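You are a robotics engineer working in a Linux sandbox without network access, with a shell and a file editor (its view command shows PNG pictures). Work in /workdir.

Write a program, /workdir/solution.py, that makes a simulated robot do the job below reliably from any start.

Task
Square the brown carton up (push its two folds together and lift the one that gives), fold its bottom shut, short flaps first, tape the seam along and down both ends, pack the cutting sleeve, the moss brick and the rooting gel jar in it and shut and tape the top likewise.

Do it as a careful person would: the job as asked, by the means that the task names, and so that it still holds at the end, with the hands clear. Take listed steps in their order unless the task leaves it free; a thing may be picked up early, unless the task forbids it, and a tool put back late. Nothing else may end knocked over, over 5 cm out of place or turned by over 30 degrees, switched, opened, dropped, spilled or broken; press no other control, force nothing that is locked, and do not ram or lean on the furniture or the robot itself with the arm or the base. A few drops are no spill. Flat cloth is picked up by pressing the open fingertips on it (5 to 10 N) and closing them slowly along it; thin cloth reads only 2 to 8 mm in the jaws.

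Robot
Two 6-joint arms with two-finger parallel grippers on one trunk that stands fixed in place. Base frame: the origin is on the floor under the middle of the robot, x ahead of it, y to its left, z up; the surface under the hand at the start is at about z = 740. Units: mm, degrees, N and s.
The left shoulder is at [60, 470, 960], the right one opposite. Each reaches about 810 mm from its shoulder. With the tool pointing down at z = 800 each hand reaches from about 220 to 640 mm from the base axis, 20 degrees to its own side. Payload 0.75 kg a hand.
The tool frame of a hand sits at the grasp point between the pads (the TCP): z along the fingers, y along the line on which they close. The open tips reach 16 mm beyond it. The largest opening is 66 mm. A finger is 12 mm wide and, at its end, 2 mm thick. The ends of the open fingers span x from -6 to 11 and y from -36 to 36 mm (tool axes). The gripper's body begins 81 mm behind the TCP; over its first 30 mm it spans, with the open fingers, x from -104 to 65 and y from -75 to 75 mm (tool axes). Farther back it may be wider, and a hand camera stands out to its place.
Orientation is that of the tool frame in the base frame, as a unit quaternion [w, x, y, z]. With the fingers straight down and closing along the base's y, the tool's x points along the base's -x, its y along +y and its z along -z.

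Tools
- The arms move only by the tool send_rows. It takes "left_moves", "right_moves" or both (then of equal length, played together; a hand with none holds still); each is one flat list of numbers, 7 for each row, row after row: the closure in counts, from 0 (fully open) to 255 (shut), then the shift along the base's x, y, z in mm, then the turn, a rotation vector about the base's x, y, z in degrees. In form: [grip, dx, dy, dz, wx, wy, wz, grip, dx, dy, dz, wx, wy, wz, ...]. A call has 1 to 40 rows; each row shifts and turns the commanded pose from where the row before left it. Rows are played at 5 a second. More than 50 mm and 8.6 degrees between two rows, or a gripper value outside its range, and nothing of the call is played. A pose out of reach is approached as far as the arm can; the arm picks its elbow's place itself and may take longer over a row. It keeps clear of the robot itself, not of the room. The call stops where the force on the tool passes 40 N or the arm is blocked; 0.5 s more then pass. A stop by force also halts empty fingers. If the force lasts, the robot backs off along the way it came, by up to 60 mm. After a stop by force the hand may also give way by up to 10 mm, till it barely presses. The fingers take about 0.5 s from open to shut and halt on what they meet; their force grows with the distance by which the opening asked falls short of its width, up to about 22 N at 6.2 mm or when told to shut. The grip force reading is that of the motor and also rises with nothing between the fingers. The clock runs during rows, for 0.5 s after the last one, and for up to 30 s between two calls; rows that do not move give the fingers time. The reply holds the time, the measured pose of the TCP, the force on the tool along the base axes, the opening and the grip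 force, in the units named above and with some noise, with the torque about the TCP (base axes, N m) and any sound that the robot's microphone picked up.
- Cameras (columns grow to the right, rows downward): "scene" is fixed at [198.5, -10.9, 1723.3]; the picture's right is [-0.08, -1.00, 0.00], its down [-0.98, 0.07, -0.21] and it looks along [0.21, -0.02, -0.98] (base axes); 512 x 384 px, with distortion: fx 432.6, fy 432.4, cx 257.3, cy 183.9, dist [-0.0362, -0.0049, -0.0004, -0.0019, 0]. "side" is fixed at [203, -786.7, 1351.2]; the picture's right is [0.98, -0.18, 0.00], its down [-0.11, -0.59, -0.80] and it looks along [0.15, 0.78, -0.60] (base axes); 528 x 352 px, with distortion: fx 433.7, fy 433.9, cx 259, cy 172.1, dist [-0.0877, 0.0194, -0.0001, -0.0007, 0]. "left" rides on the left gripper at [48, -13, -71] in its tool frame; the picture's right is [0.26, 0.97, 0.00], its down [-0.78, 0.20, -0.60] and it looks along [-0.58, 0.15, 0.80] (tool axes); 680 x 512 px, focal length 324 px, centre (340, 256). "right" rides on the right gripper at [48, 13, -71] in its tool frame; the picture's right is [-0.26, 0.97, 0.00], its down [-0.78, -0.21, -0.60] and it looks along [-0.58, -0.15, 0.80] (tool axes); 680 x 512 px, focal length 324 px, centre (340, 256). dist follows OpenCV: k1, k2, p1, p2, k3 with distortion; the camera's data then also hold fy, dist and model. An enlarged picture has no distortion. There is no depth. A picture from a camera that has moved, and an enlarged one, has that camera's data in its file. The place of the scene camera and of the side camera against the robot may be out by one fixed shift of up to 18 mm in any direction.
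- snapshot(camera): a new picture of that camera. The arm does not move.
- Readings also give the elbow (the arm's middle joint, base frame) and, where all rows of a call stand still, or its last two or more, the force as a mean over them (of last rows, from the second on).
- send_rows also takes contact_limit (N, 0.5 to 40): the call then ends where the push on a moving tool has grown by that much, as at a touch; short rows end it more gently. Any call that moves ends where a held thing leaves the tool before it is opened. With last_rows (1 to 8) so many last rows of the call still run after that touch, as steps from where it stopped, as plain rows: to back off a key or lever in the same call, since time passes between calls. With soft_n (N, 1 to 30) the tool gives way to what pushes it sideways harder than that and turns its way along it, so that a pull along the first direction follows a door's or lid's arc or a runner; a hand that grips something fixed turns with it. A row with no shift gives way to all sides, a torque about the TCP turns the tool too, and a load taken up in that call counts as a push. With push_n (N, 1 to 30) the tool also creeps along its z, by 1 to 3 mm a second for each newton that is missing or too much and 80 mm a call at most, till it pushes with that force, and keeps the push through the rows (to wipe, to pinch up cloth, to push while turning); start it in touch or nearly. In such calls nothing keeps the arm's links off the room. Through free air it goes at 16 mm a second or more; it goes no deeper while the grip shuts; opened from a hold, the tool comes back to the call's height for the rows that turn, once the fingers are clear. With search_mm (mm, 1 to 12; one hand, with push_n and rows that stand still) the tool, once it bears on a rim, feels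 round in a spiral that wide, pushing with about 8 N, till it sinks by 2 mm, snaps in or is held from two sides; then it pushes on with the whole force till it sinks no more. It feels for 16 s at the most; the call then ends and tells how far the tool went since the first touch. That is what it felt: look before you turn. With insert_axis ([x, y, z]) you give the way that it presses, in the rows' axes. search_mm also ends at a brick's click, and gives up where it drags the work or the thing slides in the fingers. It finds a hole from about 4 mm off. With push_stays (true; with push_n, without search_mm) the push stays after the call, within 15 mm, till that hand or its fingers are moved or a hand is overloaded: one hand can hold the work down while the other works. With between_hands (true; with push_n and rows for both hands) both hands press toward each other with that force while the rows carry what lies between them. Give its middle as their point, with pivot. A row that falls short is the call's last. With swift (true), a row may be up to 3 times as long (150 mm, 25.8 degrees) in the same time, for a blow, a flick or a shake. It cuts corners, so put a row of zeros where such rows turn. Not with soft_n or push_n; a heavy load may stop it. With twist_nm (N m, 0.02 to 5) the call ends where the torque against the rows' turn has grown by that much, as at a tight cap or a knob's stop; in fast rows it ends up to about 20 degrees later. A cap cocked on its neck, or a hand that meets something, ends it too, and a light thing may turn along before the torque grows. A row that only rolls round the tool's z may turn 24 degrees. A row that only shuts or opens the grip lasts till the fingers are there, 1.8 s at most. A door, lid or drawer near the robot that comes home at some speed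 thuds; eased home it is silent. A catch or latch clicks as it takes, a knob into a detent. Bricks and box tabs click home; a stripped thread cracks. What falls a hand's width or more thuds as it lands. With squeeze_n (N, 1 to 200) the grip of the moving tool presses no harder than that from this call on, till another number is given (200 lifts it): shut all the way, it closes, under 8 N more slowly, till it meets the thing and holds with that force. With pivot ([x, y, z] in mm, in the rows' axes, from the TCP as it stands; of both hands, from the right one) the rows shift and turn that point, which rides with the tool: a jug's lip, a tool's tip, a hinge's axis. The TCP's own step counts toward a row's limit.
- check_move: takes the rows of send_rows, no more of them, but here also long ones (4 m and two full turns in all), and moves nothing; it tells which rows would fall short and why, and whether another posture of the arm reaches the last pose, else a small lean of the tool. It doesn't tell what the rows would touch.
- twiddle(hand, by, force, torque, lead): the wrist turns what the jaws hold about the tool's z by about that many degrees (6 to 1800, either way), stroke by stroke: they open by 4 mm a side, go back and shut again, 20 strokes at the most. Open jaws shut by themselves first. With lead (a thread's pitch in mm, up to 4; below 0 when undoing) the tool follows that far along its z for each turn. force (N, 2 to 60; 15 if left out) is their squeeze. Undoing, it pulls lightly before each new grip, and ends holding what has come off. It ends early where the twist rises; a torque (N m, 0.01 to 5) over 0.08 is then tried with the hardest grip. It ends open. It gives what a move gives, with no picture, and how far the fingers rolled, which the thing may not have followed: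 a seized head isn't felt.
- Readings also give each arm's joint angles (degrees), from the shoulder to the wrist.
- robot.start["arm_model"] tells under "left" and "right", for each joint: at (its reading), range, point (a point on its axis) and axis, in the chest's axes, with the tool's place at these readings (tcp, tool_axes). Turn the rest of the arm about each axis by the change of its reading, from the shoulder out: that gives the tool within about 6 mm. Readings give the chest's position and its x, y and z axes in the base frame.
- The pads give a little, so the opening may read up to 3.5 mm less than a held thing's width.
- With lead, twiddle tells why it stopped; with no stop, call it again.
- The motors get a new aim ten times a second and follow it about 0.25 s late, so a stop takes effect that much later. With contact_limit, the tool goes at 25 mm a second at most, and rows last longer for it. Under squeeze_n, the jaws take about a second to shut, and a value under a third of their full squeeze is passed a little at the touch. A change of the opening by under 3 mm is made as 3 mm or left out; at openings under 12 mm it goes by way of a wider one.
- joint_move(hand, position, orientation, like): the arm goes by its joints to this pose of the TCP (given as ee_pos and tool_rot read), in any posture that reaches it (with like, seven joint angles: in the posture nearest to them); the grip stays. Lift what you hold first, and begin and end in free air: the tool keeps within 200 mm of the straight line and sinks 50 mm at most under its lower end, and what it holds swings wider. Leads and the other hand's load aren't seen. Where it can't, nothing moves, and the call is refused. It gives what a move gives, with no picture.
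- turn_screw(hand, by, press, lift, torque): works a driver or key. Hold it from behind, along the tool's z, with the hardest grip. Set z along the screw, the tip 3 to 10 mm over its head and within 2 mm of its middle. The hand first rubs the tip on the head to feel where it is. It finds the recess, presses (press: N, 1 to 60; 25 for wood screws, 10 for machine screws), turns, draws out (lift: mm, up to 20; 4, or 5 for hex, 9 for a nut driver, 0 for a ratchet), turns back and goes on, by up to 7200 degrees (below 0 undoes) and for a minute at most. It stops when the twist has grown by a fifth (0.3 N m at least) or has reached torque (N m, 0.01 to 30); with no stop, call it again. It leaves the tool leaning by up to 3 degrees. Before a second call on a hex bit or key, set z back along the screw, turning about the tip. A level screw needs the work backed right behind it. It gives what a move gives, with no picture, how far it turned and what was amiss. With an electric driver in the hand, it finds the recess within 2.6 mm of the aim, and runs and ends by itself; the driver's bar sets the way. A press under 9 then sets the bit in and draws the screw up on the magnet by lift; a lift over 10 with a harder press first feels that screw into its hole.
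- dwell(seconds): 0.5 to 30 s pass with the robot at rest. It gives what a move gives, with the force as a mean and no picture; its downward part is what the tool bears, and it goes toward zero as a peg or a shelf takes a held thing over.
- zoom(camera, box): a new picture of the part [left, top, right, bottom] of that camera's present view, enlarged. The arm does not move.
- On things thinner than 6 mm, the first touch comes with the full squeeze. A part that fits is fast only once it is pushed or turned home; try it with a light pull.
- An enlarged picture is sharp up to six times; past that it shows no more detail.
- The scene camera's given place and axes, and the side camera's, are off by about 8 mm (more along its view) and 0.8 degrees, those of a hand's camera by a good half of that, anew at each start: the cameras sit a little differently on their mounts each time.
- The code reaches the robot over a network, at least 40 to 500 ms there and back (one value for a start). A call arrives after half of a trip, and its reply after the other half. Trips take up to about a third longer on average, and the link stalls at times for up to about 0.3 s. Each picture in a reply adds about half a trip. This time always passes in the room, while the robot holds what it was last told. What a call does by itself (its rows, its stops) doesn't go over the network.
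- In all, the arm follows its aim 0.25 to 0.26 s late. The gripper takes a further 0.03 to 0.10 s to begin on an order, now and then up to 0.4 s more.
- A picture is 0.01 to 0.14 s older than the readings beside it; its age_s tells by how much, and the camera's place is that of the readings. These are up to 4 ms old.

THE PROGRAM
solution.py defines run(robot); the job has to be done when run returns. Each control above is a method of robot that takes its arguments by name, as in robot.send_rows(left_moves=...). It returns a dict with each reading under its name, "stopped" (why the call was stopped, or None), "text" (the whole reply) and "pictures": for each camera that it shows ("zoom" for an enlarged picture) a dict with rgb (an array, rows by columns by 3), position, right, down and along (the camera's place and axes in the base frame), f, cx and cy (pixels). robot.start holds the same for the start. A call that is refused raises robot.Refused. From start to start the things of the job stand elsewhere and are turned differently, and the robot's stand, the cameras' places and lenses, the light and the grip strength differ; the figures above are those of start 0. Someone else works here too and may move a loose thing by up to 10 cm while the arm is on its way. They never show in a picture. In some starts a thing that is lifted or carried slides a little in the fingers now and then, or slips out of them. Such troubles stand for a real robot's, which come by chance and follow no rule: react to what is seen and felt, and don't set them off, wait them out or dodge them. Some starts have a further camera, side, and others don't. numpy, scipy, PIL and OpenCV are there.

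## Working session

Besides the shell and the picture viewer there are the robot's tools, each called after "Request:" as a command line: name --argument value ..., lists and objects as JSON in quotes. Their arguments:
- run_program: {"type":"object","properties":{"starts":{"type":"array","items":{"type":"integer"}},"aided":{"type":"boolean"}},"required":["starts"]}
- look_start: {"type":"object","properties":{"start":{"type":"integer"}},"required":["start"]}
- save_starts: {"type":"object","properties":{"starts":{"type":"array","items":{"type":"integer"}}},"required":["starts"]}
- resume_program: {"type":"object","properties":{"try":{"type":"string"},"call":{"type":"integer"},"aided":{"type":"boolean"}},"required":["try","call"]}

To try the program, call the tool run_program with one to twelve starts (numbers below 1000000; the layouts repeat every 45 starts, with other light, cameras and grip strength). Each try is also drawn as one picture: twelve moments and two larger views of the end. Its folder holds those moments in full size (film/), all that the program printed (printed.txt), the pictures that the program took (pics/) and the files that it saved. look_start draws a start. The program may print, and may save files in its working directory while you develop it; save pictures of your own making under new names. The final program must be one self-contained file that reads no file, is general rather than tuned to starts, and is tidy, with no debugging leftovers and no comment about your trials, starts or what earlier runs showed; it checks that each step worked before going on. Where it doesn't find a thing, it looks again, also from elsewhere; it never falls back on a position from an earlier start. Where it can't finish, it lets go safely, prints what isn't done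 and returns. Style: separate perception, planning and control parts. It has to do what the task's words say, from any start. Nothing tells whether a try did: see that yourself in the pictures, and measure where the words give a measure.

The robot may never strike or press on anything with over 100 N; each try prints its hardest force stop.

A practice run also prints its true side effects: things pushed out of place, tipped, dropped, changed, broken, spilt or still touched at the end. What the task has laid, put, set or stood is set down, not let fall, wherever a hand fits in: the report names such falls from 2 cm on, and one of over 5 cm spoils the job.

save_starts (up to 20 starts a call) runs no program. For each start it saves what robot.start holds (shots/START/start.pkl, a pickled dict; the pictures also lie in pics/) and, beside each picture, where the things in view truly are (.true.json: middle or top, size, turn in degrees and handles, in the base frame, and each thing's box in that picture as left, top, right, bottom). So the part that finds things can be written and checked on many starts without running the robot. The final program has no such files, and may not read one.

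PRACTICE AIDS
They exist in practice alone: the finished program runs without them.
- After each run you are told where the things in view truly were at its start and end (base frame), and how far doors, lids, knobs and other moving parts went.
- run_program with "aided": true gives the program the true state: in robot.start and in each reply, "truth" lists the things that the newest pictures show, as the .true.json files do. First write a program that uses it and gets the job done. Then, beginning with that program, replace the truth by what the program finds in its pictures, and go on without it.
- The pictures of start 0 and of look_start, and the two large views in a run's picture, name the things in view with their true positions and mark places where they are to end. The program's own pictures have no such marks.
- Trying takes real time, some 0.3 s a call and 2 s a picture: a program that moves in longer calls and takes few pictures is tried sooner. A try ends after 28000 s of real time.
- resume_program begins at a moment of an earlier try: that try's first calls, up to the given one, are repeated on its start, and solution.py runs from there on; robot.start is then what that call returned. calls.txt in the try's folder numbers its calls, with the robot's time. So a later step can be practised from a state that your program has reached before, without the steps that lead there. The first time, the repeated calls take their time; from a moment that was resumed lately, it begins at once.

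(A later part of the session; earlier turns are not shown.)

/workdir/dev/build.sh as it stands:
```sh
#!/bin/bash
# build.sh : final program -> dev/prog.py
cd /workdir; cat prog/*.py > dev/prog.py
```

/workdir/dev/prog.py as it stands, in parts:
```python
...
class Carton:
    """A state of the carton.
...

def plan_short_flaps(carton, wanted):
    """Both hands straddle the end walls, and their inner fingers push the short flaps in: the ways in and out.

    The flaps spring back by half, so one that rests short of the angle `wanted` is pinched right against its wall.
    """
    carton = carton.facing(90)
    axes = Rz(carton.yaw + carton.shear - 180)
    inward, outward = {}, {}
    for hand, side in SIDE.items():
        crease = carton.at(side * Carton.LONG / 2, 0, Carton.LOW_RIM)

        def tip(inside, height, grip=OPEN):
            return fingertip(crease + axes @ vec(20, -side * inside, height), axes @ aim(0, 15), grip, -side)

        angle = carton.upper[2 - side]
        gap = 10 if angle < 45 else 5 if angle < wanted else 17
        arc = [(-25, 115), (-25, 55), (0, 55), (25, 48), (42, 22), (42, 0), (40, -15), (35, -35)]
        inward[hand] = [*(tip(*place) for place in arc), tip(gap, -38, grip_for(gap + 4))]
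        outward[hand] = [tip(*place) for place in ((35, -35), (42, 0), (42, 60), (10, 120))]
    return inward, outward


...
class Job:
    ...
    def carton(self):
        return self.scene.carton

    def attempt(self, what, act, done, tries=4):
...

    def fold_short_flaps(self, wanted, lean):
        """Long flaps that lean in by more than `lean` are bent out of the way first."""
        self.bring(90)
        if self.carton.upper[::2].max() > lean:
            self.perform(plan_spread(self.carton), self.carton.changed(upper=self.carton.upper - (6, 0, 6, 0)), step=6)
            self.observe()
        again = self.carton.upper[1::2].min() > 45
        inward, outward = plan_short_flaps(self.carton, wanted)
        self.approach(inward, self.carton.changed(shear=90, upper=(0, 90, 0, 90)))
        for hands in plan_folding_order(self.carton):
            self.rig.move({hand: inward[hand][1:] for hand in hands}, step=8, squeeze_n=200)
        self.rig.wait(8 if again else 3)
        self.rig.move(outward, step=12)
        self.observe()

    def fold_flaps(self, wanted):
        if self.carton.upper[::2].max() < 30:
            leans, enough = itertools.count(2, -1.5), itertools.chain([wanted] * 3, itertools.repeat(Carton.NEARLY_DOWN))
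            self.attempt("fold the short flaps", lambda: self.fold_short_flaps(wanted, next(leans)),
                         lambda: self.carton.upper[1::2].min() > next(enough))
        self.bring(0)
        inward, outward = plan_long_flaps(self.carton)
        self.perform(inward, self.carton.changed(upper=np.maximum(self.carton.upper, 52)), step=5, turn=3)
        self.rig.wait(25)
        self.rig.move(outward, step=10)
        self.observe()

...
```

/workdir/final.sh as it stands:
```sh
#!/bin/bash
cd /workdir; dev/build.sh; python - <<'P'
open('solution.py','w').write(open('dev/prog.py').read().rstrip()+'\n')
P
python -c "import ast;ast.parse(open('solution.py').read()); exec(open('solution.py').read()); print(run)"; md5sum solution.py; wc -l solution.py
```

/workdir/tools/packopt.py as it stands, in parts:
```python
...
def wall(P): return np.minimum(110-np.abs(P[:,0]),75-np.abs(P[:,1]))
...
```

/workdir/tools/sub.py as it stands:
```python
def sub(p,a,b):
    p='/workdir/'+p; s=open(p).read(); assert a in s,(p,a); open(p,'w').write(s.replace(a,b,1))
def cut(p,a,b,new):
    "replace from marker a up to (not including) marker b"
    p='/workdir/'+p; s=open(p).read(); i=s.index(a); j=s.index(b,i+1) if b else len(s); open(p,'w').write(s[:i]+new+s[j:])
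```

View /workdir/view/a.png

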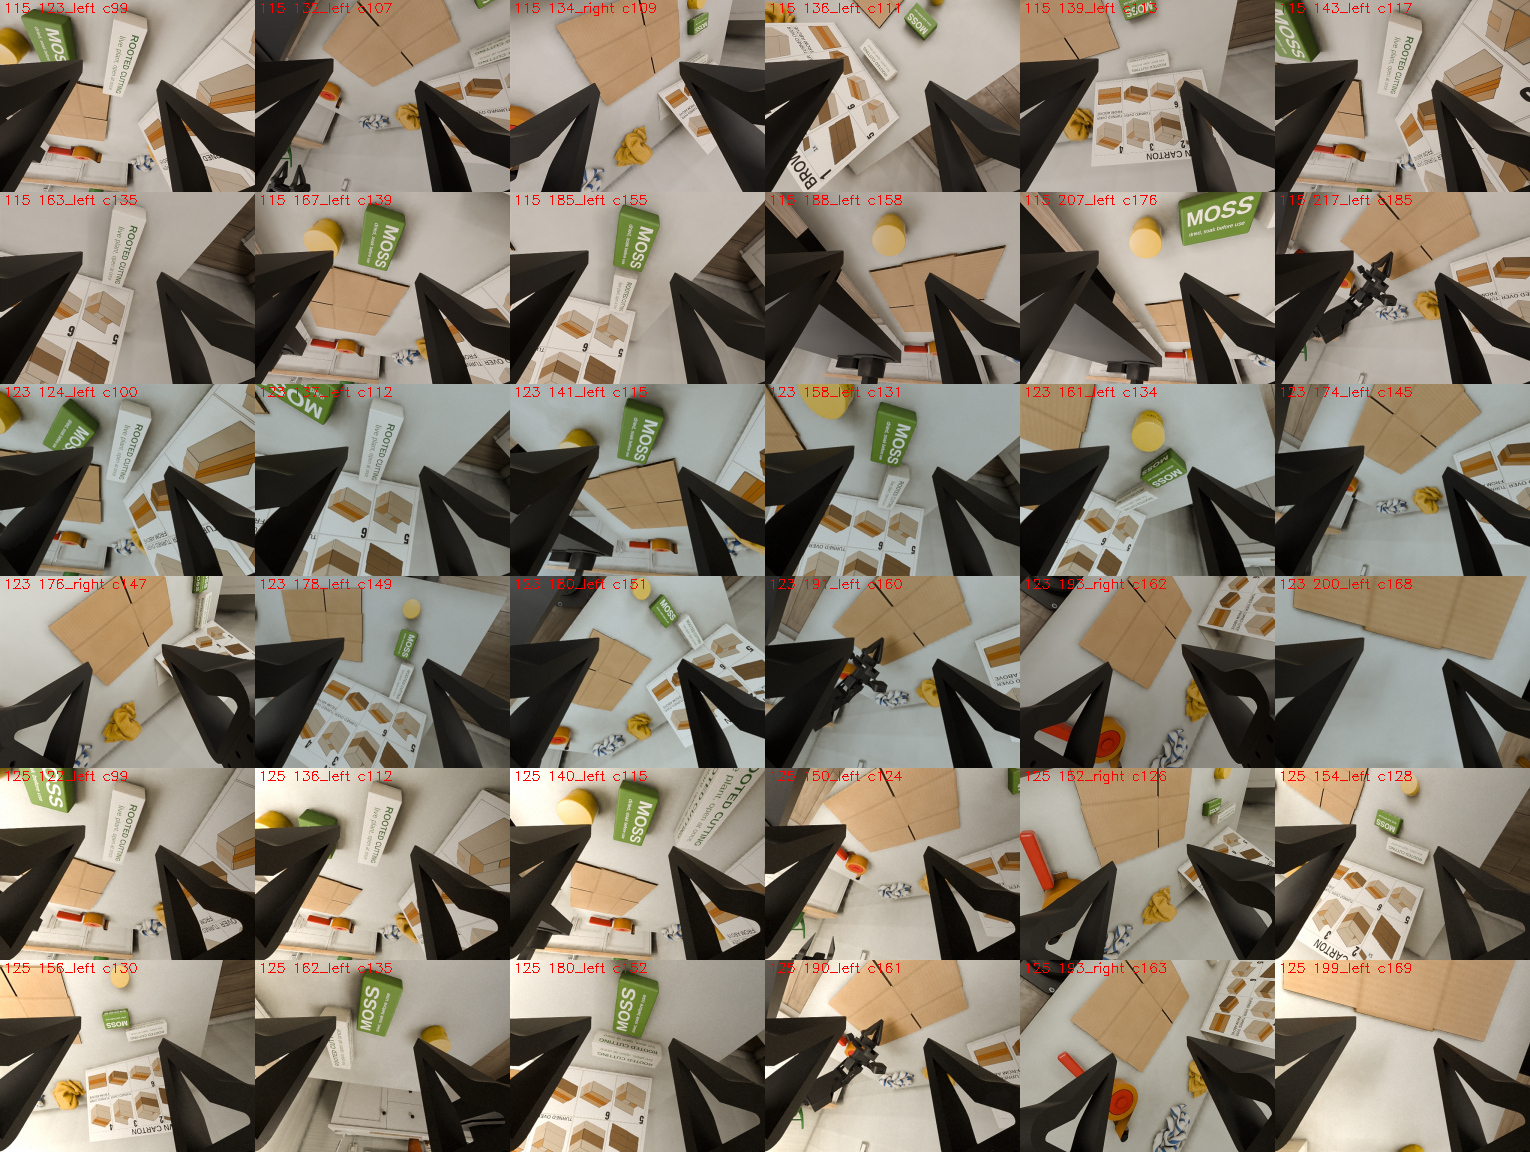

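```bash
cd /workdir && PYTHONPATH=tools python - <<'P'
from sub import *
sub('prog/55_plans.py','''def plan_short_flaps(carton, wanted):
    """Both hands straddle the end walls, and their inner fingers push the short flaps in: the ways in and out.

    The flaps spring back by half, so one that rests short of the angle `wanted` is pinched right against its wall.
    """''','''def plan_short_flaps(carton, wanted, pinch):
    """Both hands straddle the end walls, and their inner fingers push the short flaps in: the ways in and out.

    The flaps spring back by half, so one that rests short of the angle `wanted` is bent to within `pinch` mm of its wall.
    """''')
sub('prog/55_plans.py','''        angle = carton.upper[2 - side]
        gap = 10 if angle < 45 else 5 if angle < wanted else 17
''','''        gap = pinch if carton.upper[2 - side] < wanted else 19
''')
sub('prog/70_job.py','''    def fold_short_flaps(self, wanted, lean):''','''    def fold_short_flaps(self, wanted, lean, pinches):''')
sub('prog/70_job.py','''        inward, outward = plan_short_flaps(self.carton, wanted)
''','''        inward, outward = plan_short_flaps(self.carton, wanted, next(pinches) if again else 13)
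''')
sub('prog/70_job.py','''            leans, enough = itertools.count(2, -1.5), itertools.chain([wanted] * 3, itertools.repeat(Carton.NEARLY_DOWN))
            self.attempt("fold the short flaps", lambda: self.fold_short_flaps(wanted, next(leans)),
                         lambda: self.carton.upper[1::2].min() > next(enough))''','''            leans, pinches = itertools.count(2, -1.5), itertools.chain([10], itertools.repeat(5))
            enough = itertools.chain([wanted] * 4, itertools.repeat(Carton.NEARLY_DOWN))
            self.attempt("fold the short flaps", lambda: self.fold_short_flaps(wanted, next(leans), pinches),
                         lambda: self.carton.upper[1::2].min() > next(enough), 5)''')
P
grep -n "plan_short_flaps\|fold_short_flaps" -r prog dev/*.py exp/*.py | grep -v "^dev/prog.py" | head; sed -n '/^def grip_for/,/^$/p' prog/*.py; ls runs/120_start94/st_* runs/120_start92/st_*; cat go.sh; sed -n '120,200p' dev/harness.py
```

```text
prog/55_plans.py:268:def plan_short_flaps(carton, wanted, pinch):
prog/70_job.py:428:    def fold_short_flaps(self, wanted, lean, pinches):
prog/70_job.py:435:        inward, outward = plan_short_flaps(self.carton, wanted, next(pinches) if again else 13)
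prog/70_job.py:447:            self.attempt("fold the short flaps", lambda: self.fold_short_flaps(wanted, next(leans), pinches),
dev/harness.py:101:for _n in 'put_aside stow slide_flat turn roll fold_short_flaps fold_flaps lift_gun return_gun tape_half stand_up open_up recover'.split(): before(Job,_n)
dev/t_ops.py:15:      i,o=plan_short_flaps(c,12); print(x,y,z,'short',margin({h:i[h]+o[h] for h in i}),end=' ')
dev/t_sf.py:8:        if '> fold_short_flaps' in l:
def grip_for(opening):
    return float(np.clip(SHUT * (1 - opening / JAW), OPEN, SHUT))

runs/120_start92/st_00.pkl
runs/120_start92/st_01.pkl
runs/120_start92/st_02.pkl
runs/120_start92/st_03.pkl
runs/120_start92/st_04.pkl
runs/120_start92/st_05.pkl
runs/120_start92/st_06.pkl
runs/120_start92/st_07.pkl
runs/120_start92/st_08.pkl
runs/120_start92/st_c171.pkl
runs/120_start92/st_c203.pkl
runs/120_start92/st_c222.pkl
runs/120_start92/st_c236.pkl
runs/120_start92/st_c249.pkl
runs/120_start92/st_c262.pkl
runs/120_start92/st_c277.pkl
runs/120_start92/st_c290.pkl
runs/120_start92/st_c303.pkl
runs/120_start92/st_c350.pkl
runs/120_start92/st_c365.pkl
runs/120_start92/st_c378.pkl
runs/120_start92/st_c389.pkl
runs/120_start92/st_c402.pkl
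runs/120_start92/st_c457.pkl
runs/120_start92/st_c471.pkl
runs/120_start92/st_c485.pkl
runs/120_start92/st_c499.pkl
runs/120_start92/st_c512.pkl
runs/120_start92/st_c541.pkl
runs/120_start92/st_c573.pkl
runs/120_start92/st_c603.pkl
runs/120_start92/st_c620.pkl
runs/120_start92/st_c636.pkl
runs/120_start92/st_c652.pkl
runs/120_start92/st_c665.pkl
runs/120_start92/st_c678.pkl
runs/120_start92/st_c693.pkl
runs/120_start92/st_c706.pkl
runs/120_start92/st_c719.pkl
runs/120_start92/st_c774.pkl
runs/120_start92/st_c789.pkl
runs/120_start92/st_c802.pkl
runs/120_start92/st_c814.pkl
runs/120_start92/st_c827.pkl
runs/120_start92/st_c881.pkl
runs/120_start94/st_00.pkl
runs/120_start94/st_01.pkl
runs/120_start94/st_02.pkl
runs/120_start94/st_03.pkl
runs/120_start94/st_04.pkl
runs/120_start94/st_05.pkl
runs/120_start94/st_06.pkl
runs/120_start94/st_07.pkl
runs/120_start94/st_08.pkl
runs/120_start94/st_c1029.pkl
runs/120_start94/st_c1081.pkl
runs/120_start94/st_c139.pkl
runs/120_start94/st_c188.pkl
runs/120_start94/st_c202.pkl
runs/120_start94/st_c237.pkl
runs/120_start94/st_c258.pkl
runs/120_start94/st_c273.pkl
runs/120_start94/st_c286.pkl
runs/120_start94/st_c299.pkl
runs/120_start94/st_c312.pkl
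runs/120_start94/st_c323.pkl
runs/120_start94/st_c336.pkl
runs/120_start94/st_c387.pkl
runs/120_start94/st_c400.pkl
runs/120_start94/st_c413.pkl
runs/120_start94/st_c426.pkl
runs/120_start94/st_c439.pkl
runs/120_start94/st_c496.pkl
runs/120_start94/st_c510.pkl
runs/120_start94/st_c524.pkl
runs/120_start94/st_c538.pkl
runs/120_start94/st_c551.pkl
runs/120_start94/st_c577.pkl
runs/120_start94/st_c604.pkl
runs/120_start94/st_c626.pkl
runs/120_start94/st_c637.pkl
runs/120_start94/st_c674.pkl
runs/120_start94/st_c701.pkl
runs/120_start94/st_c718.pkl
runs/120_start94/st_c734.pkl
runs/120_start94/st_c747.pkl
runs/120_start94/st_c760.pkl
runs/120_start94/st_c773.pkl
runs/120_start94/st_c786.pkl
runs/120_start94/st_c799.pkl
runs/120_start94/st_c852.pkl
runs/120_start94/st_c867.pkl
runs/120_start94/st_c879.pkl
runs/120_start94/st_c892.pkl
runs/120_start94/st_c905.pkl
runs/120_start94/st_c927.pkl
runs/120_start94/st_c967.pkl
runs/120_start94/st_c989.pkl
#!/bin/bash
# go.sh [-s state.pkl] [-u until] [exp.py] : dev build of solution.py
cd /workdir; dev/build.sh; cat dev/prog.py dev/harness.py > solution.py
while [ -n "$1" ]; do case $1 in
 -s) python - "$2" >> solution.py <<'P'
import sys,base64,pickle
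b=open(sys.argv[1],'rb').read(); import os; n=pickle.loads(b)['n']; t=[float(l.split()[1]) for l in open(os.path.dirname(sys.argv[1])+'/calls.txt') if l.split()[0]==str(n)][0]
print("RESUMES.append(dict(pickle.loads(base64.b64decode(%r)),time=%r))"%(base64.b64encode(b),t)); sys.stderr.write('%s: resume at call %d\n'%(sys.argv[1],n))
P
 shift;;
 -u) echo "UNTIL=$2" >> solution.py; shift;;
 *) cat $1 >> solution.py;;
esac; shift; done
python -m pyflakes dev/prog.py 2>/dev/null; python -c "import ast;ast.parse(open('solution.py').read())"
@after(G,'fit_gun')
def _(r,views,guess=None,free=False):
    gun,score=r; t=SPY.truth.get('red tape gun'); keep(f'u{SPY.n}',views)
    if gun is None: return print('no gun')
    print(f'[{SPY.n}] gun',gun.p,gun.angles,round(score,2),*(('err',gun.at(vec(81.3,17.9,0))-gauge()(t['centre'])) if aided() and t else ()))
@after(G,'find_held_gun')
def _(r,view,tool,guess):
    held,score=r; H=None
    if aided(): SPY.snapshot(camera='scene'); H=true_held(*tool)
    keep(f'g{SPY.n}',[view],held=None if H is None else tuple(H),tool=tool,guess=tuple(guess))
    print(f'[{SPY.n}] held',held.p,held.at(Gun.ROLLER),round(score,2),*(('true',H.p,H.at(Gun.ROLLER)) if H else ()))
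@after(G,'bare_length')
def _(r,view,carton,side):
    keep(f'b{SPY.n}',[view],carton=(carton.lying,carton.state),side=side); print(f'[{SPY.n}] bare',r)
@after(Job,'observe')
def _(r,job):
    if not job.rig.laden: save(job,f'c{SPY.n}',STEP[0])
STEP=[0]
TRACE=[0]
@after(Rig,'play')
def _(r,rig,tracks,*a,**k):
    for h in tracks:
        d=rig.q(h)-rig.drives[h].goal
        if np.abs(d).max()>6: print(f'[{SPY.n}] OFF',h,'q',rig.q(h).round(),'goal',rig.drives[h].goal.round())
    if TRACE[0]:
        line=' '.join(f"{h[0]} p{rig.goal(h).p.round().astype(int)} lag{rig.lag(h).round().astype(int)} F{np.round(rig.reply[h+'_wrist_force']).astype(int)} w{rig.opening(h):.0f}" for h in tracks)
        if TRACE[0]>1 and SPY.truth:
            SPY.snapshot(camera='scene'); t=SPY.truth['brown carton']; w=SPY.fresh.get('left wall',SPY.fresh.get('right wall',{'now':np.nan}))['now']
            line+=f" | {gauge()(t['centre']).round().astype(int)} y{t['yaw']:.0f} t{t['tilt']:.0f} s{w:.0f}"
        print(f'[{SPY.n}]',line)
def run(robot):
    global SPY,T0
    T0=time.time(); R=min(RESUMES,key=lambda r:abs(r['time']-robot.start['time_s']),default=None); SPY=Spy(robot,R['n'] if R else 0); done=0
    if R:
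        arms=unplain(R['arms'],None); job=unplain(R['job'],arms); job.rig=job.scene.rig=unplain(R['rig'],arms); job.rig.robot=SPY; job.rig.reply=robot.start
        job.__dict__.setdefault('gun_astray',False); job.gun_home=job.gun_home or job.scene.gun; done=R['done']; SPY.truth={**R['truth'],**SPY.truth} if SPY.truth or robot.start.get('truth') is not None else {}; GAUGE.extend(R['gauge'])
    else: job=Job(SPY)
    try:
        if 'experiment' in globals() and R: return experiment(job)
        for i,(name,what) in enumerate(Job.STEPS):
            if i<done: continue
            STEP[0]=i; print('##',what,'call',SPY.n,'t',round(time.time()-T0),'robot t',job.rig.reply.get('time_s'))
            getattr(job,name)()
            if i==0 and SPY.truth: gauge(job)
            save(job,f'{i:02d}',i+1)
            if i==globals().get('UNTIL'): break
        else: job.rig.rest(); print('## ALL DONE call',SPY.n,'t',round(time.time()-T0))
        if 'experiment' in globals(): experiment(job)
    except Exception:
        print("## FAILED\n"+"\n".join(l for l in traceback.format_exc().splitlines() if "~~" not in l and "^^" not in l)[-700:]); peek('error')
_settle=Rig.settle
def _s(self,*hands):
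    if sys._getframe(1).f_code.co_name=='come_down' and norm(self.lag(hands[0]))>4: print(f'[{SPY.n}] comedown lag',hands[0],self.lag(hands[0]))
    return _settle(self,*hands)
Rig.settle=_s
```

```bash
cd /workdir && ./final.sh && diff old/solution_122.py solution.py
```

```text
<function run at 0x7fde33b559e0>
23851e46f32629069e059d07a5e5a217  solution.py
2572 solution.py
1566c1566
< def plan_short_flaps(carton, wanted):
---
> def plan_short_flaps(carton, wanted, pinch):
1569c1569
<     The flaps spring back by half, so one that rests short of the angle `wanted` is pinched right against its wall.
---
>     The flaps spring back by half, so one that rests short of the angle `wanted` is bent to within `pinch` mm of its wall.
1580,1581c1580
<         angle = carton.upper[2 - side]
<         gap = 10 if angle < 45 else 5 if angle < wanted else 17
---
>         gap = pinch if carton.upper[2 - side] < wanted else 19
2423c2422
<     def fold_short_flaps(self, wanted, lean):
---
>     def fold_short_flaps(self, wanted, lean, pinches):
2430c2429
<         inward, outward = plan_short_flaps(self.carton, wanted)
---
>         inward, outward = plan_short_flaps(self.carton, wanted, next(pinches) if again else 13)
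2440,2442c2439,2442
<             leans, enough = itertools.count(2, -1.5), itertools.chain([wanted] * 3, itertools.repeat(Carton.NEARLY_DOWN))
<             self.attempt("fold the short flaps", lambda: self.fold_short_flaps(wanted, next(leans)),
<                          lambda: self.carton.upper[1::2].min() > next(enough))
---
>             leans, pinches = itertools.count(2, -1.5), itertools.chain([10], itertools.repeat(5))
>             enough = itertools.chain([wanted] * 4, itertools.repeat(Carton.NEARLY_DOWN))
>             self.attempt("fold the short flaps", lambda: self.fold_short_flaps(wanted, next(leans), pinches),
>                          lambda: self.carton.upper[1::2].min() > next(enough), 5)
```

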